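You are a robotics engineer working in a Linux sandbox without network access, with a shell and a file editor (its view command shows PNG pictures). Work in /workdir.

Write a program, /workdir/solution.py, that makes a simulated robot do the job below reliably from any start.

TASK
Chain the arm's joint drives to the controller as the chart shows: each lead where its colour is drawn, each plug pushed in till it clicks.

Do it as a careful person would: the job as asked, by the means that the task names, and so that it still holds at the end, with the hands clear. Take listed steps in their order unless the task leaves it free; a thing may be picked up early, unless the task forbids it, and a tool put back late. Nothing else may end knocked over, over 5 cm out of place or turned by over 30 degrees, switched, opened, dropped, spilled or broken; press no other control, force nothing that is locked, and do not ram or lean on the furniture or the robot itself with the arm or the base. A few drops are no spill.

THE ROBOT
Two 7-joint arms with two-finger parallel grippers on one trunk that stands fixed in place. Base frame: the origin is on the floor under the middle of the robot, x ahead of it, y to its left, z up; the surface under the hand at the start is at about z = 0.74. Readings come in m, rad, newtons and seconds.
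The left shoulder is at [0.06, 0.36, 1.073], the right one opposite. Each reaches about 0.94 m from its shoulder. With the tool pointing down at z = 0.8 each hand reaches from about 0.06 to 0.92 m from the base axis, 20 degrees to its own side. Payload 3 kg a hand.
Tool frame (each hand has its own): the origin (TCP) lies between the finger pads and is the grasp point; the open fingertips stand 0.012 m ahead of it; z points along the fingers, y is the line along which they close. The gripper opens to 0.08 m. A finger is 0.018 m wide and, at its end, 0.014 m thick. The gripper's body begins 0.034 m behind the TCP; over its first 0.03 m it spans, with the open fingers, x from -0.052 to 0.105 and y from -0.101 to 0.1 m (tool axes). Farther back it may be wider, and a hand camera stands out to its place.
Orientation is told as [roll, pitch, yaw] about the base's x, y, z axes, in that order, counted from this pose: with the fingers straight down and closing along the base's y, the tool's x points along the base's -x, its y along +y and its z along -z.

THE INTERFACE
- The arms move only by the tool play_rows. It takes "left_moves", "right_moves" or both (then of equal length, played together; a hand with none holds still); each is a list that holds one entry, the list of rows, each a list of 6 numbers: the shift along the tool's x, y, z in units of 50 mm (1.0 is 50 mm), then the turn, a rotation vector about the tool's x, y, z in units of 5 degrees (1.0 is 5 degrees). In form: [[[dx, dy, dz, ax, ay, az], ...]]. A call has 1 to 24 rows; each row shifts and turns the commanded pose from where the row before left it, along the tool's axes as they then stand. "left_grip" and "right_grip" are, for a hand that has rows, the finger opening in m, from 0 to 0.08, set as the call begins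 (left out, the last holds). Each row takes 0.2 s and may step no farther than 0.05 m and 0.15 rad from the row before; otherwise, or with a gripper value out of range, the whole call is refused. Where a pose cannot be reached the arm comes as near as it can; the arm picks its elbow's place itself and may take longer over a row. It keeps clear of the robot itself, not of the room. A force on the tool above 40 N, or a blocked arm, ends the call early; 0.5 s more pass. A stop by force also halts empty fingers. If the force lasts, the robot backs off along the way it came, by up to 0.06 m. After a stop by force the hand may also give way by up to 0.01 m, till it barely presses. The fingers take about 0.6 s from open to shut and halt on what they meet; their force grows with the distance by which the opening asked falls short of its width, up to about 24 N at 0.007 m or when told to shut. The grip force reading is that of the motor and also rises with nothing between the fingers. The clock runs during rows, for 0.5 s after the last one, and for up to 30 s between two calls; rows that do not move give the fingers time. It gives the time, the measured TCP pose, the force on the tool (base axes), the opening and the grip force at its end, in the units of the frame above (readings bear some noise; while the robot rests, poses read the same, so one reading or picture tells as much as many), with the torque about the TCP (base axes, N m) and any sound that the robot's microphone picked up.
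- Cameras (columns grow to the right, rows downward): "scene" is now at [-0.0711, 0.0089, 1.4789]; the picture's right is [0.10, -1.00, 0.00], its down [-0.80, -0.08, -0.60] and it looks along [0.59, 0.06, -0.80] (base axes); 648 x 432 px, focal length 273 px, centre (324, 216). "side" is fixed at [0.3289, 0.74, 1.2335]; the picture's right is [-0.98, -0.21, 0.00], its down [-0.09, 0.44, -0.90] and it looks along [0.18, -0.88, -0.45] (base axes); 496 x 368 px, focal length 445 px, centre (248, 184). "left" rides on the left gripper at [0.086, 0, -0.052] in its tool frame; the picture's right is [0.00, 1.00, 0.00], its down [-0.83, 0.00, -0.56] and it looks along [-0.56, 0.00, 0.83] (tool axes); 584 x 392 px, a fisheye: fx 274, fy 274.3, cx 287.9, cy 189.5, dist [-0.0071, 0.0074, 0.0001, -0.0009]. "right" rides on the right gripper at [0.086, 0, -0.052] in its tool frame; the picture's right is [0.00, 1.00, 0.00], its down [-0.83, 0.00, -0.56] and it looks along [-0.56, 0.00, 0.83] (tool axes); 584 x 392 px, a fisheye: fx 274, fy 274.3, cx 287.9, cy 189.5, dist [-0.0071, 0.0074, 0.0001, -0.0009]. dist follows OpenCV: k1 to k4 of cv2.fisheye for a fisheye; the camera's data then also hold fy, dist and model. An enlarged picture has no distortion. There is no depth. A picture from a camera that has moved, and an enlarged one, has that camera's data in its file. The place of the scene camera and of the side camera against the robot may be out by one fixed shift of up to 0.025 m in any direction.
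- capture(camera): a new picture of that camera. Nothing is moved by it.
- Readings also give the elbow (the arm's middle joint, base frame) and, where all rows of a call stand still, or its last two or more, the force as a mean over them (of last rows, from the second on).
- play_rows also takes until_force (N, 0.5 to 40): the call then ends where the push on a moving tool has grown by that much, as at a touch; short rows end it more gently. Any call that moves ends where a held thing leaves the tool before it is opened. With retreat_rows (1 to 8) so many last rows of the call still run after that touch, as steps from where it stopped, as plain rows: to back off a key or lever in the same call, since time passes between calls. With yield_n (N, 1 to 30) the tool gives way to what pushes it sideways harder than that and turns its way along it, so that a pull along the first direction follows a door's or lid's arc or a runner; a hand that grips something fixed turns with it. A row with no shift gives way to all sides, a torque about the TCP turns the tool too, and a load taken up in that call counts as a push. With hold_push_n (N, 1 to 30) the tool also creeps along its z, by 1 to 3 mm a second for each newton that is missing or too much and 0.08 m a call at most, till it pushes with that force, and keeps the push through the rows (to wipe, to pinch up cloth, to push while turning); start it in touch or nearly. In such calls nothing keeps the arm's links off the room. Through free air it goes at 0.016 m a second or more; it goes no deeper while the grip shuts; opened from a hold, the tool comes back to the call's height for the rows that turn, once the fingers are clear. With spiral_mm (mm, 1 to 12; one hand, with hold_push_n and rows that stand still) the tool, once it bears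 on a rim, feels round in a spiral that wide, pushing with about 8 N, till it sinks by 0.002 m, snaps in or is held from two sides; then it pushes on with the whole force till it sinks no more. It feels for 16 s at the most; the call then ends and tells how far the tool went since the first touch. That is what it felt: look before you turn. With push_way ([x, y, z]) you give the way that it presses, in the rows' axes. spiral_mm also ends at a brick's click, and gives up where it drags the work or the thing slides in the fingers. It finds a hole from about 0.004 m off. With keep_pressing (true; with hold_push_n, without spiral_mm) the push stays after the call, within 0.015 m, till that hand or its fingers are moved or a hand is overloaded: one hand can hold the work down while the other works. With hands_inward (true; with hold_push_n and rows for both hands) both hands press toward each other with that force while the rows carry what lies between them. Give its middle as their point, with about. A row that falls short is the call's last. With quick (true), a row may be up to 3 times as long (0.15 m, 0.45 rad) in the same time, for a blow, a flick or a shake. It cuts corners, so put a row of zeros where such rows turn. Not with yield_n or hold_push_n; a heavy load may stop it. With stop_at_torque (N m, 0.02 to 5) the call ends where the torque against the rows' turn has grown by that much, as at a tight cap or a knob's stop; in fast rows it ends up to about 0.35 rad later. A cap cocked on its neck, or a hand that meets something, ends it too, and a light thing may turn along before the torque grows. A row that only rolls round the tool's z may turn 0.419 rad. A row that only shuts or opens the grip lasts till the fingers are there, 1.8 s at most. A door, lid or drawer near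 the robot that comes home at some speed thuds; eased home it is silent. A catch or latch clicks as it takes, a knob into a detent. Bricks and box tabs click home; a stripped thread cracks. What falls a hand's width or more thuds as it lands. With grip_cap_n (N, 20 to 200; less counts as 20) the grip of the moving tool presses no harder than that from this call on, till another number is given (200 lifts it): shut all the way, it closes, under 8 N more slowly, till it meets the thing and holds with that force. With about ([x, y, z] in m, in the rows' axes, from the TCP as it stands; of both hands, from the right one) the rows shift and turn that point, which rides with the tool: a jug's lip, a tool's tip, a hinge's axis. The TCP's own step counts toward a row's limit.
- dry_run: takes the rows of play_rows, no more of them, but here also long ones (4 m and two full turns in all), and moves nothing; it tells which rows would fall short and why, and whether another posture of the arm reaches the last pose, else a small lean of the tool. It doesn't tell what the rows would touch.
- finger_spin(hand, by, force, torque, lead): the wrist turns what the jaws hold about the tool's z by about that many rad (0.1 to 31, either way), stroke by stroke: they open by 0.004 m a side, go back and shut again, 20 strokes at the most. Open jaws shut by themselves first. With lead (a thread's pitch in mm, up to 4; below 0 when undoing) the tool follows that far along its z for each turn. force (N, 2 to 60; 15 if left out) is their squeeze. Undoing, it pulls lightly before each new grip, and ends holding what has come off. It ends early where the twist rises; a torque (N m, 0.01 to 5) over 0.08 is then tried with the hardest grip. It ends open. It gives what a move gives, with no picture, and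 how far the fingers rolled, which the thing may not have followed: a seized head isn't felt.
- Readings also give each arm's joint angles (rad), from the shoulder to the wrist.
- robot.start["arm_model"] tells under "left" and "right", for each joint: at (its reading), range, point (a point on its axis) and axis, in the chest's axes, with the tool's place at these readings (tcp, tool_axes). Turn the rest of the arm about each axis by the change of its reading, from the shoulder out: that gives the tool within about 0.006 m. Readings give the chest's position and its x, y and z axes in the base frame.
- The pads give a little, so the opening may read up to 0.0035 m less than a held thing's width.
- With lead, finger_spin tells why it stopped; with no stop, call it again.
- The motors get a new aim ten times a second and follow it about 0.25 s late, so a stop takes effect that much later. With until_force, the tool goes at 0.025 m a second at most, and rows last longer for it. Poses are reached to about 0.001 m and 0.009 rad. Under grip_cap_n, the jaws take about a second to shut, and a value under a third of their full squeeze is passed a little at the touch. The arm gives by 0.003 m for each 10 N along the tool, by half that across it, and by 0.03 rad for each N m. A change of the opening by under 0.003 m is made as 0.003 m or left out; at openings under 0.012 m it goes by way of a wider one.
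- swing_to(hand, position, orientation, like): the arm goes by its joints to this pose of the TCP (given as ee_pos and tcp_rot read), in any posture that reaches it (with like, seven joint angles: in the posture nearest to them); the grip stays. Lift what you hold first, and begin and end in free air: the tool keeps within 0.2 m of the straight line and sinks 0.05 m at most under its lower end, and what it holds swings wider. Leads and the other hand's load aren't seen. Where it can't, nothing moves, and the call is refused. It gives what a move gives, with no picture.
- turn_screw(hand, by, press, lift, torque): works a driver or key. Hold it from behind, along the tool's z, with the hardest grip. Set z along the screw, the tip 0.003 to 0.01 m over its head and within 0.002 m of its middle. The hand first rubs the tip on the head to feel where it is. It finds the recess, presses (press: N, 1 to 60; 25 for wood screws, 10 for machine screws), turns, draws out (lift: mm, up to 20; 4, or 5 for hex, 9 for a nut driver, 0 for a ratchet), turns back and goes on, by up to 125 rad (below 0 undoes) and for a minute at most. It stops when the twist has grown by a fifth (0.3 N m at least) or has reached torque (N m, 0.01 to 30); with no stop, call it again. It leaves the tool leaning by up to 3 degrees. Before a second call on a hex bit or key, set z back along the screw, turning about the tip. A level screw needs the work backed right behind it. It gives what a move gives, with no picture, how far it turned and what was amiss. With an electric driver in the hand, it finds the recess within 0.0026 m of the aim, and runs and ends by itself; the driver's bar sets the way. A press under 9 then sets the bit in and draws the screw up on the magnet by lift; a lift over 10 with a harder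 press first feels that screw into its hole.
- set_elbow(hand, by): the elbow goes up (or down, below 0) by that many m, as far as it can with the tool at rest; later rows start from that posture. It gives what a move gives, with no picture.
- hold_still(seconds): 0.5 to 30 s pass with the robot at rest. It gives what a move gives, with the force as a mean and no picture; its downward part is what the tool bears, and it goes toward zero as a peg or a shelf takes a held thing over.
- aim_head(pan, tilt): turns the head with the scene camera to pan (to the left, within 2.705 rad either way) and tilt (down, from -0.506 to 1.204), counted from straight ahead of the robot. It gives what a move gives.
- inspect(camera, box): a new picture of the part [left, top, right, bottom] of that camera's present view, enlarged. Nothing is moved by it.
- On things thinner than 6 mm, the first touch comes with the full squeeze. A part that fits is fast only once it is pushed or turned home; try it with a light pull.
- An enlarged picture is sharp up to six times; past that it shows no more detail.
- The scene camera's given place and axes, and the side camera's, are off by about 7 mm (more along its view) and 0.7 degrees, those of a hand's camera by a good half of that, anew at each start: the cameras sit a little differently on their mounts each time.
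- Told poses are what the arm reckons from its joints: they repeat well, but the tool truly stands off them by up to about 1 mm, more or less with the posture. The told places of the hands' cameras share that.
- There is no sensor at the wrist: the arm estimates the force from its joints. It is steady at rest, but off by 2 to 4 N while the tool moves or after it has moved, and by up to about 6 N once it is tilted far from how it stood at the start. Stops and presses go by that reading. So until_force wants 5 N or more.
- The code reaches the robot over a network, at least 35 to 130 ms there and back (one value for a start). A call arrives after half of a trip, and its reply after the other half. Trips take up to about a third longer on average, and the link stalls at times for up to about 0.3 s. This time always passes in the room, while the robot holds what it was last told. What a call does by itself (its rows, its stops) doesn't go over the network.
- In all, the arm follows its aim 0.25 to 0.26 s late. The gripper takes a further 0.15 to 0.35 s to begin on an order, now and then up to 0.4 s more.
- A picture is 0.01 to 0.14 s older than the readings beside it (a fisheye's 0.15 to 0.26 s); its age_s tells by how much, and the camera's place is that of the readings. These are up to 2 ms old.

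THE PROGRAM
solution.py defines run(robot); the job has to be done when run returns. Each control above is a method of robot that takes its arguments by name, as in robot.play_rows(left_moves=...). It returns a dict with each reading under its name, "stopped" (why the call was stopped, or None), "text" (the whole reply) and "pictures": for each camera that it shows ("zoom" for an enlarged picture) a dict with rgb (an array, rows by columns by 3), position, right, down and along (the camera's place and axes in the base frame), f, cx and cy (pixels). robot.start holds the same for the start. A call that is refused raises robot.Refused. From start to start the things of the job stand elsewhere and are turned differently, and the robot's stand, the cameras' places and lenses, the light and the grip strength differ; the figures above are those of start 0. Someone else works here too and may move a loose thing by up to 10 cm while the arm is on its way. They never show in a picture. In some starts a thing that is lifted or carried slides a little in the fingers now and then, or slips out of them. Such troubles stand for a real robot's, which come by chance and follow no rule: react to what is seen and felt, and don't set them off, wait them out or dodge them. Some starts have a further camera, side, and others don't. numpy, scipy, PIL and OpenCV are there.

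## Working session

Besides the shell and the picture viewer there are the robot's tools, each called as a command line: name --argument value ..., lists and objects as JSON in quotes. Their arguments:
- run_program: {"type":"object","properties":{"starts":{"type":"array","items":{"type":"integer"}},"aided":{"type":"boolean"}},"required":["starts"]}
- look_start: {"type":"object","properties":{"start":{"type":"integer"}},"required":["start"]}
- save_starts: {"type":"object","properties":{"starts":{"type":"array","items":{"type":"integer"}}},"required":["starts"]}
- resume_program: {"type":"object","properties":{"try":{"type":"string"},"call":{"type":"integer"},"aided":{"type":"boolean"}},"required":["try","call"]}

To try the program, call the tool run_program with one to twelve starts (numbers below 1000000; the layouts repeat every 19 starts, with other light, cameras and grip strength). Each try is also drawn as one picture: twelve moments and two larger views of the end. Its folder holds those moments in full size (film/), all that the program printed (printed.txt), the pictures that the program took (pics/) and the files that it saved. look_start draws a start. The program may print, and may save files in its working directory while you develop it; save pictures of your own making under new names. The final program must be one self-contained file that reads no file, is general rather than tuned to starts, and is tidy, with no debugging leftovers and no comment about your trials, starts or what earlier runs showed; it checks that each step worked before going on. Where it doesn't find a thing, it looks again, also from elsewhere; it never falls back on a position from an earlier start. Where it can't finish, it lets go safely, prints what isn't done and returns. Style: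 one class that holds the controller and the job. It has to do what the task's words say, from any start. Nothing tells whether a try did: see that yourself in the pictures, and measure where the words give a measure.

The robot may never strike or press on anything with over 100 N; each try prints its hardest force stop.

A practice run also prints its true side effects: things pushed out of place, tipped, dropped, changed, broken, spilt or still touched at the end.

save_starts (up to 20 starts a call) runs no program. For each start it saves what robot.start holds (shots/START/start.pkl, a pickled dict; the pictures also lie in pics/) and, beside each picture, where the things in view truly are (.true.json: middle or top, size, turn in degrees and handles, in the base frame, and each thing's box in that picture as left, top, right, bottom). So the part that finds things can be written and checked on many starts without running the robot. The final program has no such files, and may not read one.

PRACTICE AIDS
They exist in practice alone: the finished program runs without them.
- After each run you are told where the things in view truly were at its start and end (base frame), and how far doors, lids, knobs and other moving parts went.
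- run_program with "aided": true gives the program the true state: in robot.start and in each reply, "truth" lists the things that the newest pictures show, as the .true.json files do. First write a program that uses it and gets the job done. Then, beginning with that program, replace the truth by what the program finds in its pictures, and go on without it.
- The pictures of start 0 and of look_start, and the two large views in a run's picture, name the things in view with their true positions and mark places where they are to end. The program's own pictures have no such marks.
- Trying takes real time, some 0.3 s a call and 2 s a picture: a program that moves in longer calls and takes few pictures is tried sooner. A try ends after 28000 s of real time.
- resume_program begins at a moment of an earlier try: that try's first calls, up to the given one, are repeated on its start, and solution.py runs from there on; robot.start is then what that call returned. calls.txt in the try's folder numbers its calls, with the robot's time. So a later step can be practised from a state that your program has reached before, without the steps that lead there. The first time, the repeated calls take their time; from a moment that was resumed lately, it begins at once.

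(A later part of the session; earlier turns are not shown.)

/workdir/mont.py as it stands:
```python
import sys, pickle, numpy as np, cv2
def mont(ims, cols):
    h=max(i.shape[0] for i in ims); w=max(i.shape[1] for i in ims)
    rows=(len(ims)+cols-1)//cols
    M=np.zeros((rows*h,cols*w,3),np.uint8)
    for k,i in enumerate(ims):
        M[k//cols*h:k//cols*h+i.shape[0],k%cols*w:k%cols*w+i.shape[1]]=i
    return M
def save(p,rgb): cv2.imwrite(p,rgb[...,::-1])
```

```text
truly, at the end (base frame, m): network lead middle [0.287, 0.016, 0.743]; network plug middle [0.387, 0.05, 0.747], turned -95.0 degrees; network plug middle [0.379, -0.034, 0.747], turned -95.0 degrees; network lead middle [0.367, 0.325, 0.743]; network plug middle [0.467, 0.358, 0.747], turned -95.0 degrees; network plug middle [0.46, 0.275, 0.747], turned -95.0 degrees; network lead middle [0.328, -0.162, 0.743]; network plug middle [0.419, -0.109, 0.747], turned -83.0 degrees; network plug middle [0.429, -0.192, 0.747], turned -83.0 degrees; network lead middle [0.367, 0.137, 0.743]; network plug middle [0.462, 0.182, 0.747], turned -88.0 degrees; network plug middle [0.465, 0.098, 0.747], turned -88.0 degrees
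move left [0.42 0.3  0.93] err [-1.1  0.4  0.2] [-0.14  0.01  0.1 ] F [0.3, 1.8, -0.1] w 0.07 t 1.6 real 1.0
zoom f70left left [148, 160, 428, 392] (584, 584, 3) 408.0 291.6 105.1 real 0.9
move left [0.4202 0.3    0.9304] err [-0.1  0.   0. ] [0. 0. 0.] F [0.2, 0.7, -0.7] w 0.0196 t 4.2 real 0.6
zoom f20left left [218, 240, 358, 380] (584, 584, 3) 868.1 291.4 -162.0 real 1.3
move left [0.33 0.58 1.08] err [-0.2 -0.2 -0.2] [-0.12 -0.29 -0.17] F [-0.5, 0.0, -0.3] w 0.0196 t 7.9 real 1.1
move right [ 0.42 -0.3   0.93] err [-0.4 -0.4 -0.3] [ 0.14 -0.11  0.07] F [-1.2, -2.5, -0.2] w 0.07 t 10.1 real 1.2
zoom f70right right [148, 160, 428, 392] (584, 584, 3) 408.0 291.6 105.1 real 1.1
move right [ 0.4198 -0.3     0.9296] err [0. 0. 0.] [0. 0. 0.] F [-0.6, -3.8, -1.0] w 0.0196 t 12.7 real 0.6
zoom f20right right [218, 240, 358, 380] (584, 584, 3) 868.1 291.4 -162.0 real 1.0
move right [ 0.33 -0.58  1.08] err [0.7 1.5 0.7] [-0.11  0.4   0.  ] F [0.5, -2.7, 0.1] w 0.0196 t 17.2 real 1.4
zoom L scene [np.float64(131.26363084694384), np.float64(175.59494673814703), np.float64(330.57631815963117), np.float64(308.47007161327195)] (432, 648, 3) 899.9 627.7 133.2 real 0.6
zoom R scene [np.float64(268.7817725730488), np.float64(175.71403277362202), np.float64(468.0944598857361), np.float64(308.5891576487469)] (432, 648, 3) 897.6 181.4 133.4 real 0.9
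zoom l scene [np.float64(190.16563822819856), np.float64(172.28731821412805), np.float64(309.75325061581094), np.float64(252.01239313920297)] (432, 648, 3) 1496.1 726.3 237.6 real 0.9
zoom r scene [np.float64(291.7863714540484), np.float64(172.3676414513098), np.float64(411.37398384166073), np.float64(252.09271637638471)] (432, 648, 3) 1496.1 178.2 237.6 real 0.8
zoom c scene [np.float64(192.99265779318645), np.float64(74.63137271055206), np.float64(412.2366138371425), np.float64(220.79401007318944)] (432, 648, 3) 816.0 388.8 419.2 real 0.7

start 4: the program ran to its end; ended at 22 s after 22 calls; force stops 0; side effects: none; picture: runs/007_start4/film.png
truly, at the start (base frame, m): network lead middle [0.515, -0.149, 0.743]; network plug middle [0.609, -0.102, 0.747], turned -87.0 degrees; network plug middle [0.613, -0.186, 0.747], turned -87.0 degrees; network lead middle [0.388, 0.09, 0.743]; network plug middle [0.488, 0.123, 0.747], turned -95.0 degrees; network plug middle [0.48, 0.039, 0.747], turned -95.0 degrees; network lead middle [0.437, -0.312, 0.743]; network plug middle [0.494, -0.223, 0.747], turned -56.0 degrees; network plug middle [0.54, -0.293, 0.747], turned -56.0 degrees; network lead middle [0.402, -0.054, 0.743]; network plug middle [0.497, -0.01, 0.747], turned -89.0 degrees; network plug middle [0.499, -0.094, 0.747], turned -88.0 degrees
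truly, at the end (base frame, m): network lead middle [0.515, -0.149, 0.743]; network plug middle [0.609, -0.102, 0.747], turned -87.0 degrees; network plug middle [0.613, -0.186, 0.747], turned -87.0 degrees; network lead middle [0.388, 0.09, 0.743]; network plug middle [0.488, 0.123, 0.747], turned -95.0 degrees; network plug middle [0.48, 0.039, 0.747], turned -95.0 degrees; network lead middle [0.437, -0.312, 0.743]; network plug middle [0.494, -0.223, 0.747], turned -56.0 degrees; network plug middle [0.54, -0.293, 0.747], turned -56.0 degrees; network lead middle [0.402, -0.054, 0.743]; network plug middle [0.497, -0.01, 0.747], turned -89.0 degrees; network plug middle [0.499, -0.094, 0.747], turned -88.0 degrees
move left [0.42 0.3  0.93] err [-0.5  0.2  0.3] [ 0.   -0.11  0.  ] F [0.8, -2.3, 2.5] w 0.0698 t 2.3 real 1.2
zoom f70left left [148, 160, 428, 392] (584, 584, 3) 408.0 291.6 105.1 real 1.1
move left [0.4197 0.3    0.9304] err [0. 0. 0.] [0. 0. 0.] F [0.7, -2.3, 2.5] w 0.0198 t 5.1 real 0.8
zoom f20left left [218, 240, 358, 380] (584, 584, 3) 868.1 291.4 -162.0 real 1.0
move left [0.33 0.58 1.08] err [ 1.6 -0.6 -0.2] [-0.11  0.29 -0.11] F [-1.5, -1.0, 2.1] w 0.0198 t 9.6 real 1.6
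move right [ 0.42 -0.3   0.93] err [-0.3  0.6  0.3] [ 0.   -0.22  0.11] F [0.3, 1.4, 2.0] w 0.0698 t 11.4 real 0.8
zoom f70right right [148, 160, 428, 392] (584, 584, 3) 408.0 291.6 105.1 real 1.4
move right [ 0.4197 -0.2992  0.9296] err [0. 0. 0.] [0. 0. 0.] F [-0.5, 2.3, 1.1] w 0.0205 t 14.4 real 0.8
zoom f20right right [218, 240, 358, 380] (584, 584, 3) 868.1 291.4 -162.0 real 1.8
move right [ 0.33 -0.58  1.08] err [ 0.5  0.  -0.3] [0.29 0.   0.  ] F [1.6, 0.7, 0.3] w 0.0205 t 18.9 real 1.5
zoom L scene [np.float64(180.1057766531098), np.float64(149.9869996660027), np.float64(390.27960282693596), np.float64(290.1028837818868)] (432, 648, 3) 895.3 443.5 205.3 real 0.5
zoom R scene [np.float64(315.99184355785985), np.float64(150.1519659343749), np.float64(526.165669731686), np.float64(290.267850050259)] (432, 648, 3) 897.4 27.6 203.7 real 0.6
zoom l scene [np.float64(238.58709934554915), np.float64(149.40481257829555), np.float64(364.69139504984486), np.float64(233.47434304782598)] (432, 648, 3) 1502.8 442.3 344.6 real 0.5
zoom r scene [np.float64(339.2580740222865), np.float64(149.51716460155507), np.float64(465.36236972658224), np.float64(233.58669507108556)] (432, 648, 3) 1502.8 -77.1 344.6 real 0.4
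zoom c scene [np.float64(234.43602823877276), np.float64(51.84021877429454), np.float64(465.62723702998153), np.float64(205.96769130176705)] (432, 648, 3) 819.7 252.5 462.9 real 0.5

start 5: the program ran to its end; ended at 21 s after 22 calls; force stops 0; side effects: none; picture: runs/007_start5/film.png
truly, at the start (base frame, m): network lead middle [0.5, -0.128, 0.743]; network plug middle [0.573, -0.052, 0.747], turned -67.0 degrees; network plug middle [0.606, -0.129, 0.747], turned -67.0 degrees; network lead middle [0.51, 0.212, 0.743]; network plug middle [0.614, 0.23, 0.747], turned -104.0 degrees; network plug middle [0.594, 0.148, 0.747], turned -104.0 degrees; network lead middle [0.426, -0.302, 0.743]; network plug middle [0.506, -0.234, 0.747], turned -73.0 degrees; network plug middle [0.53, -0.314, 0.747], turned -73.0 degrees; network lead middle [0.497, 0.04, 0.743]; network plug middle [0.592, 0.085, 0.747], turned -88.0 degrees; network plug middle [0.594, 0.001, 0.747], turned -88.0 degrees; wiring chart middle [0.874, -0.022, 0.873], turned -91.0 degrees
truly, at the end (base frame, m): network lead middle [0.5, -0.128, 0.743]; network plug middle [0.573, -0.052, 0.747], turned -67.0 degrees; network plug middle [0.606, -0.129, 0.747], turned -67.0 degrees; network lead middle [0.51, 0.212, 0.743]; network plug middle [0.614, 0.23, 0.747], turned -104.0 degrees; network plug middle [0.594, 0.148, 0.747], turned -104.0 degrees; network lead middle [0.426, -0.302, 0.743]; network plug middle [0.506, -0.234, 0.747], turned -73.0 degrees; network plug middle [0.53, -0.314, 0.747], turned -73.0 degrees; network lead middle [0.497, 0.04, 0.743]; network plug middle [0.592, 0.085, 0.747], turned -88.0 degrees; network plug middle [0.594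, 0.001, 0.747], turned -88.0 degrees
move left [0.42 0.3  0.93] err [-0.7  0.1  0.4] [-0.33  0.06  0.29] F [-1.6, -1.7, 1.8] w 0.07 t 1.8 real 0.9
zoom f70left left [148, 160, 428, 392] (584, 584, 3) 408.0 291.6 105.1 real 0.7
move left [0.4197 0.2998 0.9307] err [0. 0. 0.] [0. 0. 0.] F [-1.3, -2.0, 1.5] w 0.0204 t 4.7 real 0.7
zoom f20left left [218, 240, 358, 380] (584, 584, 3) 868.1 291.4 -162.0 real 0.8
move left [0.33 0.58 1.08] err [ 0.7 -0.6 -0.1] [ 0.23  0.11 -0.4 ] F [-1.5, -2.0, -0.9] w 0.0204 t 8.6 real 1.1
move right [ 0.42 -0.3   0.93] err [-0.9  0.1  0.6] [-0.09 -0.22 -0.22] F [-1.0, 0.3, 0.7] w 0.07 t 10.6 real 0.9
zoom f70right right [148, 160, 428, 392] (584, 584, 3) 408.0 291.6 105.1 real 1.0
move right [ 0.4196 -0.2999  0.9305] err [0. 0. 0.] [0. 0. 0.] F [0.1, 0.7, -0.4] w 0.0197 t 13.5 real 0.6
zoom f20right right [218, 240, 358, 380] (584, 584, 3) 868.1 291.4 -162.0 real 0.6
move right [ 0.33 -0.58  1.08] err [ 1.4  0.6 -1.1] [ 0.    0.29 -0.17] F [0.2, 0.9, 0.7] w 0.0197 t 18.2 real 1.4
zoom L scene [np.float64(182.9218791902689), np.float64(148.28364394342967), np.float64(367.7770240454138), np.float64(271.52040718019293)] (432, 648, 3) 900.3 497.4 238.8 real 0.5
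zoom R scene [np.float64(298.615355990251), np.float64(148.48783250140386), np.float64(483.47050084539586), np.float64(271.7245957381671)] (432, 648, 3) 900.3 91.1 238.8 real 0.5
zoom l scene [np.float64(234.513389355664), np.float64(148.95209489075833), np.float64(345.4264762687509), np.float64(222.89415283281627)] (432, 648, 3) 1500.6 525.4 397.0 real 0.5
zoom r scene [np.float64(320.3286309623332), np.float64(149.09152549942704), np.float64(431.2417178754201), np.float64(223.03358344148498)] (432, 648, 3) 1500.6 23.4 391.1 real 0.5
zoom c scene [np.float64(230.691592222968), np.float64(65.37214365026752), np.float64(434.03225156362737), np.float64(200.9325832107071)] (432, 648, 3) 816.5 298.6 481.2 real 0.5

start 6: the program ran to its end; ended at 20 s after 22 calls; force stops 0; side effects: none; picture: runs/007_start6/film.png
truly, at the start (base frame, m): network lead middle [0.488, -0.157, 0.743]; network plug middle [0.573, -0.096, 0.747], turned -78.0 degrees; network plug middle [0.591, -0.179, 0.747], turned -78.0 degrees; network lead middle [0.54, 0.203, 0.743]; network plug middle [0.62, 0.272, 0.747], turned -73.0 degrees; network plug middle [0.645, 0.192, 0.747], turned -73.0 degrees; network lead middle [0.503, -0.302, 0.743]; network plug middle [0.599, -0.259, 0.747], turned -89.0 degrees; network plug middle [0.6, -0.343, 0.747], turned -89.0 degrees; network lead middle [0.54, 0.039, 0.743]; network plug middle [0.633, 0.089, 0.747], turned -85.0 degrees; network plug middle [0.64, 0.005, 0.747], turned -85.0 degrees; wiring chart middle [0.9, -0.049, 0.873], turned -88.0 degrees
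truly, at the end (base frame, m): network lead middle [0.488, -0.157, 0.743]; network plug middle [0.573, -0.096, 0.747], turned -78.0 degrees; network plug middle [0.591, -0.179, 0.747], turned -78.0 degrees; network lead middle [0.54, 0.203, 0.743]; network plug middle [0.62, 0.272, 0.747], turned -73.0 degrees; network plug middle [0.645, 0.192, 0.747], turned -73.0 degrees; network lead middle [0.503, -0.302, 0.743]; network plug middle [0.599, -0.259, 0.747], turned -89.0 degrees; network plug middle [0.6, -0.343, 0.747], turned -89.0 degrees; network lead middle [0.54, 0.039, 0.743]; network plug middle [0.633, 0.089, 0.747], turned -85.0 degrees; network plug middle [0.64, 0.005, 0.747], turned -85.0 degrees
move left [0.42 0.3  0.93] err [-0.1 -0.2 -0.2] [-0.23  0.12  0.05] F [0.9, -1.9, -1.1] w 0.0699 t 2.2 real 1.1
zoom f70left left [148, 160, 428, 392] (584, 584, 3) 408.0 291.6 105.1 real 1.2
move left [0.4201 0.2998 0.9298] err [0. 0. 0.] [0. 0. 0.] F [0.5, -1.4, -1.1] w 0.0198 t 5.1 real 0.8
zoom f20left left [218, 240, 358, 380] (584, 584, 3) 868.1 291.4 -162.0 real 1.6
move left [0.33 0.58 1.08] err [-0.7  0.   0. ] [-0.11 -0.4   0.17] F [-0.3, -0.6, -0.8] w 0.0198 t 8.9 real 1.2
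move right [ 0.42 -0.3   0.93] err [-0.6  0.   0.3] [-0.09 -0.22 -0.05] F [0.0, 1.9, -1.0] w 0.0699 t 10.9 real 1.0
zoom f70right right [148, 160, 428, 392] (584, 584, 3) 408.0 291.6 105.1 real 1.0
move right [ 0.4197 -0.3     0.9302] err [0. 0. 0.] [0. 0. 0.] F [-0.2, 0.6, -1.2] w 0.0195 t 13.6 real 0.6
zoom f20right right [218, 240, 358, 380] (584, 584, 3) 868.1 291.4 -162.0 real 1.2
move right [ 0.33 -0.58  1.08] err [-0.9  0.3 -0.1] [ 0.   -0.11  0.  ] F [-1.6, 0.9, -1.0] w 0.0195 t 17.4 real 1.2
zoom L scene [np.float64(181.30527482708152), np.float64(138.4384044247872), np.float64(371.3392408610476), np.float64(265.1277151140979)] (432, 648, 3) 898.7 487.3 265.3 real 0.5
zoom R scene [np.float64(297.47749755101114), np.float64(138.39381336258793), np.float64(487.5114635849772), np.float64(265.0831240518986)] (432, 648, 3) 898.7 92.7 265.3 real 0.4
zoom l scene [np.float64(233.84575976432697), np.float64(139.91420099261586), np.float64(347.86613938470657), np.float64(215.9277874062023)] (432, 648, 3) 1501.7 517.3 437.7 real 0.6
zoom r scene [np.float64(320.1171964258856), np.float64(139.88342385317014), np.float64(434.13757604626517), np.float64(215.89701026675658)] (432, 648, 3) 1501.7 22.7 437.7 real 0.4
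zoom c scene [np.float64(228.7586880040335), np.float64(55.42252184510703), np.float64(437.79605064139616), np.float64(194.78076360334876)] (432, 648, 3) 819.1 297.6 499.7 real 0.4

start 7: the program ran to its end; ended at 21 s after 22 calls; force stops 0; side effects: none; picture: runs/007_start7/film.png
truly, at the start (base frame, m): network lead middle [0.316, -0.072, 0.743]; network plug middle [0.421, -0.078, 0.747], turned -117.0 degrees; network plug middle [0.383, -0.153, 0.747], turned -117.0 degrees; network lead middle [0.309, 0.253, 0.743]; network plug middle [0.408, 0.289, 0.747], turned -94.0 degrees; network plug middle [0.403, 0.205, 0.747], turned -94.0 degrees; network lead middle [0.352, -0.344, 0.743]; network plug middle [0.42, -0.263, 0.747], turned -64.0 degrees; network plug middle [0.457, -0.338, 0.747], turned -64.0 degrees; network lead middle [0.305, 0.107, 0.743]; network plug middle [0.409, 0.098, 0.747], turned -118.0 degrees; network plug middle [0.369, 0.024, 0.747], turned -118.0 degrees; wiring chart middle [0.753, 0.037, 0.873], turned -79.0 degrees
truly, at the end (base frame, m): network lead middle [0.316, -0.072, 0.743]; network plug middle [0.421, -0.078, 0.747], turned -117.0 degrees; network plug middle [0.383, -0.153, 0.747], turned -117.0 degrees; network lead middle [0.309, 0.253, 0.743]; network plug middle [0.408, 0.289, 0.747], turned -94.0 degrees; network plug middle [0.403, 0.205, 0.747], turned -94.0 degrees; network lead middle [0.352, -0.344, 0.743]; network plug middle [0.42, -0.263, 0.747], turned -64.0 degrees; network plug middle [0.457, -0.338, 0.747], turned -64.0 degrees; network lead middle [0.305, 0.107, 0.743]; network plug middle [0.409, 0.098, 0.747], turned -118.0 degrees; network plug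 middle [0.369, 0.024, 0.747], turned -118.0 degrees
move left [0.42 0.3  0.93] err [-0.4  0.2 -0.2] [-0.19  0.18  0.25] F [0.7, 0.1, -2.1] w 0.07 t 2.0 real 1.0
zoom f70left left [148, 160, 428, 392] (584, 584, 3) 408.0 291.6 105.1 real 0.9
move left [0.4198 0.3002 0.93  ] err [ 0.   0.  -0.1] [0. 0. 0.] F [0.5, 0.0, -2.2] w 0.0199 t 4.9 real 0.6
zoom f20left left [218, 240, 358, 380] (584, 584, 3) 868.1 291.4 -162.0 real 1.0
move left [0.33 0.58 1.08] err [ 1.3  0.9 -0.1] [ 0.   0.  -0.4] F [0.2, -0.2, -1.4] w 0.0199 t 9.0 real 1.1
move right [ 0.42 -0.3   0.93] err [-0.5 -0.3  0.2] [-0.    0.07  0.23] F [1.2, -0.7, 0.6] w 0.07 t 10.6 real 0.7
zoom f70right right [148, 160, 428, 392] (584, 584, 3) 408.0 291.6 105.1 real 0.8
move right [ 0.4197 -0.3003  0.9301] err [0. 0. 0.] [0. 0. 0.] F [0.6, -1.0, -0.2] w 0.0196 t 13.7 real 0.7
zoom f20right right [218, 240, 358, 380] (584, 584, 3) 868.1 291.4 -162.0 real 0.6
move right [ 0.33 -0.58  1.08] err [ 0.  -0.4  0.7] [0.23 0.   0.11] F [0.9, 0.1, -0.2] w 0.0196 t 17.6 real 1.0
zoom L scene [np.float64(148.80248407476984), np.float64(179.96846198718663), np.float64(366.0252612975471), np.float64(324.78364680237144)] (432, 648, 3) 897.8 523.2 110.5 real 0.4
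zoom R scene [np.float64(301.4492853213493), np.float64(180.18718089897175), np.float64(518.6720625441266), np.float64(325.00236571415655)] (432, 648, 3) 899.9 69.3 107.3 real 0.4
zoom l scene [np.float64(211.84278479054035), np.float64(175.4807046804931), np.float64(342.17645112420666), np.float64(262.369815569604)] (432, 648, 3) 1494.1 559.0 203.6 real 0.4
zoom r scene [np.float64(324.52253481590105), np.float64(175.6284142308858), np.float64(454.85620114956737), np.float64(262.51752511999666)] (432, 648, 3) 1499.8 1.2 203.6 real 0.4
zoom c scene [np.float64(213.25240777415968), np.float64(67.50160118147255), np.float64(452.1974627192146), np.float64(226.79830447817585)] (432, 648, 3) 818.9 301.0 404.4 real 0.5

start 8: the program ran to its end; ended at 20 s after 22 calls; force stops 0; side effects: none; picture: runs/007_start8/film.png
truly, at the start (base frame, m): network lead middle [0.4, -0.153, 0.744]; network plug middle [0.507, -0.114, 0.747], turned -105.0 degrees; network plug middle [0.484, -0.195, 0.747], turned -106.0 degrees; network lead middle [0.306, 0.141, 0.744]; network plug middle [0.407, 0.171, 0.747], turned -97.0 degrees; network plug middle [0.397, 0.088, 0.748], turned -96.0 degrees; network lead middle [0.265, -0.206, 0.743]; network plug middle [0.36, -0.16, 0.748], turned -88.0 degrees; network plug middle [0.363, -0.243, 0.747], turned -87.0 degrees; network lead middle [0.385, 0.06, 0.743]; network plug middle [0.488, 0.08, 0.747], turned -102.0 degrees; network plug middle [0.47, -0.002, 0.747], turned -102.0 degrees; wiring chart middle [0.756, -0.102, 0.873], turned -93.0 degrees
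truly, at the end (base frame, m): network lead middle [0.4, -0.153, 0.744]; network plug middle [0.507, -0.114, 0.747], turned -105.0 degrees; network plug middle [0.484, -0.195, 0.747], turned -106.0 degrees; network lead middle [0.306, 0.141, 0.744]; network plug middle [0.407, 0.171, 0.747], turned -97.0 degrees; network plug middle [0.397, 0.088, 0.748], turned -96.0 degrees; network lead middle [0.265, -0.206, 0.743]; network plug middle [0.36, -0.16, 0.748], turned -88.0 degrees; network plug middle [0.363, -0.243, 0.747], turned -87.0 degrees; network lead middle [0.385, 0.06, 0.743]; network plug middle [0.488, 0.08, 0.747], turned -102.0 degrees; network plug middle [0.47, -0.002, 0.747], turned -102.0 degrees
move left [0.42 0.3  0.93] err [-0.2 -0.1 -0.5] [-0.33  0.12  0.12] F [-0.1, 0.3, 0.1] w 0.0699 t 2.3 real 1.1
zoom f70left left [148, 160, 428, 392] (584, 584, 3) 408.0 291.6 105.1 real 1.5
move left [0.4197 0.2994 0.9298] err [0. 0. 0.] [0. 0. 0.] F [-0.8, 0.3, 0.3] w 0.0203 t 4.9 real 0.6
zoom f20left left [218, 240, 358, 380] (584, 584, 3) 868.1 291.4 -162.0 real 1.9
move left [0.33 0.58 1.08] err [ 1.4 -1.5  0.9] [ 0.29  0.11 -0.17] F [-2.3, -1.8, -1.2] w 0.0203 t 9.3 real 1.4
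move right [ 0.42 -0.3   0.93] err [-0.2  0.8  0. ] [-0.09 -0.11 -0.05] F [1.1, 4.4, 1.0] w 0.0699 t 11.1 real 0.8
zoom f70right right [148, 160, 428, 392] (584, 584, 3) 408.0 291.6 105.1 real 1.4
move right [ 0.4203 -0.2995  0.9302] err [ 0.   0.  -0.1] [0. 0. 0.] F [1.0, 4.4, 0.8] w 0.0203 t 13.7 real 0.6
zoom f20right right [218, 240, 358, 380] (584, 584, 3) 868.1 291.4 -162.0 real 1.4
move right [ 0.33 -0.58  1.08] err [ 0.3 -1.3 -1.1] [ 0.34  0.06 -0.  ] F [1.2, -0.1, -0.3] w 0.0203 t 17.4 real 1.3
zoom L scene [np.float64(186.50792367682712), np.float64(179.94451210784595), np.float64(364.6737578426613), np.float64(298.7217348850687)] (432, 648, 3) 899.4 501.9 134.3 real 0.4
zoom R scene [np.float64(309.38730984829306), np.float64(179.90417811755992), np.float64(487.55314401412727), np.float64(298.6814008947827)] (432, 648, 3) 899.4 55.4 134.3 real 0.4
zoom l scene [np.float64(237.603530181706), np.float64(176.9861683984882), np.float64(344.5030306812065), np.float64(248.25250206482184)] (432, 648, 3) 1486.5 525.0 240.0 real 0.4
zoom r scene [np.float64(328.3997102193493), np.float64(176.9593023784626), np.float64(435.2992107188498), np.float64(248.22563604479626)] (432, 648, 3) 1486.5 -21.0 240.0 real 0.4
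zoom c scene [np.float64(237.4831502558257), np.float64(89.70007109169411), np.float64(433.4655678382433), np.float64(220.35501614663917)] (432, 648, 3) 817.0 287.7 418.8 real 0.4

start 9: the program ran to its end; ended at 19 s after 22 calls; force stops 0; side effects: none; picture: runs/007_start9/film.png
truly, at the start (base frame, m): network lead middle [0.459, -0.121, 0.743]; network plug middle [0.557, -0.084, 0.747], turned -92.0 degrees; network plug middle [0.553, -0.168, 0.747], turned -93.0 degrees; network lead middle [0.354, 0.021, 0.743]; network plug middle [0.452, 0.061, 0.748], turned -91.0 degrees; network plug middle [0.45, -0.023, 0.747], turned -91.0 degrees; network lead middle [0.383, -0.176, 0.745]; network plug middle [0.485, -0.151, 0.748], turned -101.0 degrees; network plug middle [0.47, -0.234, 0.747], turned -99.0 degrees; network lead middle [0.463, 0.066, 0.743]; network plug middle [0.552, 0.122, 0.747], turned -81.0 degrees; network plug middle [0.565, 0.039, 0.747], turned -81.0 degrees; wiring chart middle [0.871, -0.056, 0.873], turned -85.0 degrees
truly, at the end (base frame, m): network lead middle [0.459, -0.121, 0.743]; network plug middle [0.557, -0.084, 0.747], turned -92.0 degrees; network plug middle [0.553, -0.168, 0.747], turned -93.0 degrees; network lead middle [0.354, 0.021, 0.743]; network plug middle [0.452, 0.061, 0.748], turned -91.0 degrees; network plug middle [0.45, -0.023, 0.747], turned -91.0 degrees; network lead middle [0.383, -0.176, 0.745]; network plug middle [0.485, -0.151, 0.748], turned -101.0 degrees; network plug middle [0.47, -0.234, 0.747], turned -99.0 degrees; network lead middle [0.463, 0.066, 0.743]; network plug middle [0.552, 0.122, 0.747], turned -81.0 degrees; network plug middle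 [0.565, 0.039, 0.747], turned -81.0 degrees
move left [0.42 0.3  0.93] err [-0.8 -0.3 -0.4] [-0.19  0.01 -0.04] F [0.8, -3.8, 1.0] w 0.07 t 2.4 real 1.1
zoom f70left left [148, 160, 428, 392] (584, 584, 3) 408.0 291.6 105.1 real 0.7
move left [0.4196 0.2995 0.93  ] err [0. 0. 0.] [0. 0. 0.] F [0.7, -3.6, 0.5] w 0.0201 t 5.1 real 0.6
zoom f20left left [218, 240, 358, 380] (584, 584, 3) 868.1 291.4 -162.0 real 0.6
move left [0.33 0.58 1.08] err [-0.5  0.5  0.6] [ 0.11 -0.23 -0.11] F [1.0, -2.4, -0.1] w 0.0201 t 8.8 real 1.1
move right [ 0.42 -0.3   0.93] err [-1.   0.3  0.5] [ 0.23 -0.11 -0.05] F [-0.1, -1.8, 1.2] w 0.07 t 10.3 real 0.8
zoom f70right right [148, 160, 428, 392] (584, 584, 3) 408.0 291.6 105.1 real 0.6
move right [ 0.4191 -0.3     0.9303] err [0. 0. 0.] [0. 0. 0.] F [0.8, -0.6, 1.3] w 0.0204 t 13.1 real 0.6
zoom f20right right [218, 240, 358, 380] (584, 584, 3) 868.1 291.4 -162.0 real 0.7
move right [ 0.33 -0.58  1.08] err [ 1.  -0.5  1.8] [-0.29 -0.    0.29] F [0.3, 1.3, -0.3] w 0.0204 t 16.8 real 1.1
zoom L scene [np.float64(178.19551662504512), np.float64(157.9375101886199), np.float64(373.048663478192), np.float64(287.8396080907178)] (432, 648, 3) 900.1 485.2 196.1 real 0.5
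zoom R scene [np.float64(305.604689331502), np.float64(157.67758241030344), np.float64(500.4578361846489), np.float64(287.57968031240136)] (432, 648, 3) 900.1 63.1 196.1 real 0.4
zoom l scene [np.float64(232.9901948647373), np.float64(156.880773515377), np.float64(349.90208297662537), np.float64(234.8220322566357)] (432, 648, 3) 1500.2 509.5 332.3 real 0.4
zoom r scene [np.float64(327.3612227944222), np.float64(156.7032959639136), np.float64(444.27311090631025), np.float64(234.6445547051723)] (432, 648, 3) 1500.2 -16.6 332.3 real 0.5
zoom c scene [np.float64(230.25845238308307), np.float64(65.39647962523865), np.float64(444.59691392154457), np.float64(208.28878731754634)] (432, 648, 3) 818.3 284.7 456.2 real 0.5

start 10: the program ran to its end; ended at 21 s after 22 calls; force stops 0; side effects: none; picture: runs/007_start10/film.png
truly, at the start (base frame, m): network lead middle [0.471, -0.059, 0.743]; network plug middle [0.564, -0.012, 0.747], turned -87.0 degrees; network plug middle [0.569, -0.096, 0.747], turned -87.0 degrees; network lead middle [0.429, 0.168, 0.743]; network plug middle [0.533, 0.181, 0.747], turned -106.0 degrees; network plug middle [0.51, 0.101, 0.747], turned -106.0 degrees; network lead middle [0.53, -0.238, 0.743]; network plug middle [0.596, -0.156, 0.747], turned -62.0 degrees; network plug middle [0.635, -0.231, 0.747], turned -62.0 degrees; network lead middle [0.534, 0.102, 0.743]; network plug middle [0.638, 0.117, 0.747], turned -105.0 degrees; network plug middle [0.616, 0.036, 0.747], turned -105.0 degrees
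truly, at the end (base frame, m): network lead middle [0.471, -0.059, 0.743]; network plug middle [0.564, -0.012, 0.747], turned -87.0 degrees; network plug middle [0.569, -0.096, 0.747], turned -87.0 degrees; network lead middle [0.429, 0.168, 0.743]; network plug middle [0.533, 0.181, 0.747], turned -106.0 degrees; network plug middle [0.51, 0.101, 0.747], turned -106.0 degrees; network lead middle [0.53, -0.238, 0.743]; network plug middle [0.596, -0.156, 0.747], turned -62.0 degrees; network plug middle [0.635, -0.231, 0.747], turned -62.0 degrees; network lead middle [0.534, 0.102, 0.743]; network plug middle [0.638, 0.117, 0.747], turned -105.0 degrees; network plug middle [0.616, 0.036, 0.747], turned -105.0 degrees
move left [0.42 0.3  0.93] err [-0.1  0.4 -0.1] [-0.09  0.12 -0.05] F [-2.7, -1.4, 2.5] w 0.07 t 1.8 real 0.9
zoom f70left left [148, 160, 428, 392] (584, 584, 3) 408.0 291.6 105.1 real 1.2
move left [0.4196 0.3002 0.93  ] err [0. 0. 0.] [0. 0. 0.] F [-2.4, -0.9, 1.9] w 0.0196 t 4.4 real 0.8
zoom f20left left [218, 240, 358, 380] (584, 584, 3) 868.1 291.4 -162.0 real 1.3
move left [0.33 0.58 1.08] err [ 1.1 -1.2 -0.3] [ 0.11  0.23 -0.  ] F [-0.6, -0.8, 1.2] w 0.0196 t 8.8 real 1.5
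move right [ 0.42 -0.3   0.93] err [0.6 0.4 0.1] [-0.09  0.12  0.3 ] F [-1.0, -0.3, -2.3] w 0.07 t 10.7 real 0.9
zoom f70right right [148, 160, 428, 392] (584, 584, 3) 408.0 291.6 105.1 real 1.0
move right [ 0.4203 -0.2998  0.9305] err [0. 0. 0.] [0. 0. 0.] F [-1.2, 0.6, -1.5] w 0.0194 t 13.5 real 0.8
zoom f20right right [218, 240, 358, 380] (584, 584, 3) 868.1 291.4 -162.0 real 1.5
move right [ 0.33 -0.58  1.08] err [-0.4  1.  -1.3] [-0.11 -0.11 -0.11] F [-0.6, 0.4, -0.8] w 0.0194 t 17.9 real 1.4
zoom L scene [np.float64(134.32549149067341), np.float64(126.81246139309529), np.float64(370.68113584631783), np.float64(284.38289096352486)] (432, 648, 3) 898.4 520.9 246.1 real 0.6
zoom R scene [np.float64(281.63583510520886), np.float64(126.66937606476093), np.float64(517.9914794608533), np.float64(284.2398056351905)] (432, 648, 3) 898.4 118.9 246.1 real 0.5
zoom l scene [np.float64(200.4686656423752), np.float64(127.78251708974742), np.float64(342.28205225576187), np.float64(222.32477483200515)] (432, 648, 3) 1494.3 565.0 404.7 real 0.4
zoom r scene [np.float64(309.7858929127266), np.float64(127.68547352010356), np.float64(451.59927952611315), np.float64(222.2277312623613)] (432, 648, 3) 1494.3 69.3 404.7 real 0.4
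zoom c scene [np.float64(195.8071781324756), np.float64(21.049158541890762), np.float64(455.7983869236844), np.float64(194.3766310693633)] (432, 648, 3) 819.0 321.5 486.4 real 0.4

start 11: the program ran to its end; ended at 20 s after 22 calls; force stops 0; side effects: none; picture: runs/007_start11/film.png
truly, at the start (base frame, m): network lead middle [0.513, -0.091, 0.743]; network plug middle [0.609, -0.048, 0.747], turned -89.0 degrees; network plug middle [0.61, -0.132, 0.747], turned -89.0 degrees; network lead middle [0.506, 0.29, 0.743]; network plug middle [0.593, 0.35, 0.747], turned -79.0 degrees; network plug middle [0.609, 0.267, 0.747], turned -79.0 degrees; network lead middle [0.48, -0.293, 0.743]; network plug middle [0.533, -0.202, 0.747], turned -54.0 degrees; network plug middle [0.583, -0.27, 0.747], turned -54.0 degrees; network lead middle [0.499, 0.115, 0.743]; network plug middle [0.603, 0.132, 0.747], turned -104.0 degrees; network plug middle [0.583, 0.05, 0.747], turned -104.0 degrees
truly, at the end (base frame, m): network lead middle [0.513, -0.091, 0.743]; network plug middle [0.609, -0.048, 0.747], turned -89.0 degrees; network plug middle [0.61, -0.132, 0.747], turned -89.0 degrees; network lead middle [0.506, 0.29, 0.743]; network plug middle [0.593, 0.35, 0.747], turned -79.0 degrees; network plug middle [0.609, 0.267, 0.747], turned -79.0 degrees; network lead middle [0.48, -0.293, 0.743]; network plug middle [0.533, -0.202, 0.747], turned -54.0 degrees; network plug middle [0.583, -0.27, 0.747], turned -54.0 degrees; network lead middle [0.499, 0.115, 0.743]; network plug middle [0.603, 0.132, 0.747], turned -104.0 degrees; network plug middle [0.583, 0.05, 0.747], turned -104.0 degrees
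move left [0.42 0.3  0.93] err [-0.3 -0.6  0.3] [-0.19 -0.11 -0.04] F [-4.2, -1.1, 0.5] w 0.07 t 1.6 real 0.8
zoom f70left left [148, 160, 428, 392] (584, 584, 3) 408.0 291.6 105.1 real 0.8
move left [0.4202 0.2995 0.9303] err [0. 0. 0.] [0. 0. 0.] F [-4.2, -0.6, 0.1] w 0.0205 t 4.1 real 0.6
zoom f20left left [218, 240, 358, 380] (584, 584, 3) 868.1 291.4 -162.0 real 1.3
move left [0.33 0.58 1.08] err [ 0.9 -1.4  1. ] [0.29 0.17 0.29] F [-0.5, -0.4, 0.6] w 0.0205 t 8.5 real 1.4
move right [ 0.42 -0.3   0.93] err [-0.5  0.7  0.5] [ 0.09  0.12 -0.01] F [-0.2, 2.6, -1.0] w 0.07 t 10.8 real 1.1
zoom f70right right [148, 160, 428, 392] (584, 584, 3) 408.0 291.6 105.1 real 0.9
move right [ 0.4199 -0.2991  0.9305] err [-0.1  0.   0. ] [0. 0. 0.] F [-0.3, 2.5, -0.9] w 0.0202 t 13.5 real 0.7
zoom f20right right [218, 240, 358, 380] (584, 584, 3) 868.1 291.4 -162.0 real 1.5
move right [ 0.33 -0.58  1.08] err [-0.7 -0.2  0.7] [ 0.06  0.23 -0.  ] F [0.3, 1.5, -0.5] w 0.0202 t 17.2 real 1.2
zoom L scene [np.float64(163.95756688560928), np.float64(142.3705938190398), np.float64(355.35816628620876), np.float64(269.9709934194394)] (432, 648, 3) 898.1 543.4 251.4 real 1.0
zoom R scene [np.float64(282.6520333731887), np.float64(142.34773289893113), np.float64(474.0526327737882), np.float64(269.94813249933077)] (432, 648, 3) 898.1 141.8 251.4 real 0.9
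zoom l scene [np.float64(217.73188287713904), np.float64(143.35456056359573), np.float64(332.5722425174987), np.float64(219.9148003238355)] (432, 648, 3) 1499.4 602.9 413.2 real 1.0
zoom r scene [np.float64(305.8246620603087), np.float64(143.33921790852142), np.float64(420.6650217006684), np.float64(219.8994576687612)] (432, 648, 3) 1499.4 107.1 413.2 real 0.8
zoom c scene [np.float64(214.25405440192586), np.float64(57.312927445320085), np.float64(424.79471374258526), np.float64(197.67336700575964)] (432, 648, 3) 821.1 339.4 490.6 real 0.7
```

```bash
ls /workdir/runs
```

```text
002_start0
003_start0
004_start0
005_start0
006_start0
007_start0
007_start1
007_start10
007_start11
007_start2
007_start3
007_start4
007_start5
007_start6
007_start7
007_start8
007_start9
```

```bash
cd /workdir && python3 - <<'E'
from mont import *
I=[];J=[]
for s in (0,2,3,8,9,10):
    L=pickle.load(open(f'runs/007_start{s}/log.pkl','rb'))
    I+= [cv2.resize(L[k]['pic']['rgb'],(320,320),interpolation=cv2.INTER_AREA) for k in (0,3)]
    if s in (2,8,9): J+=[L[k]['pic']['rgb'] for k in (4,5,8)]
save('view/m1.png',mont(I,6)); save('view/m2.png',mont(J,3))
E
```

```text
(no output)
```

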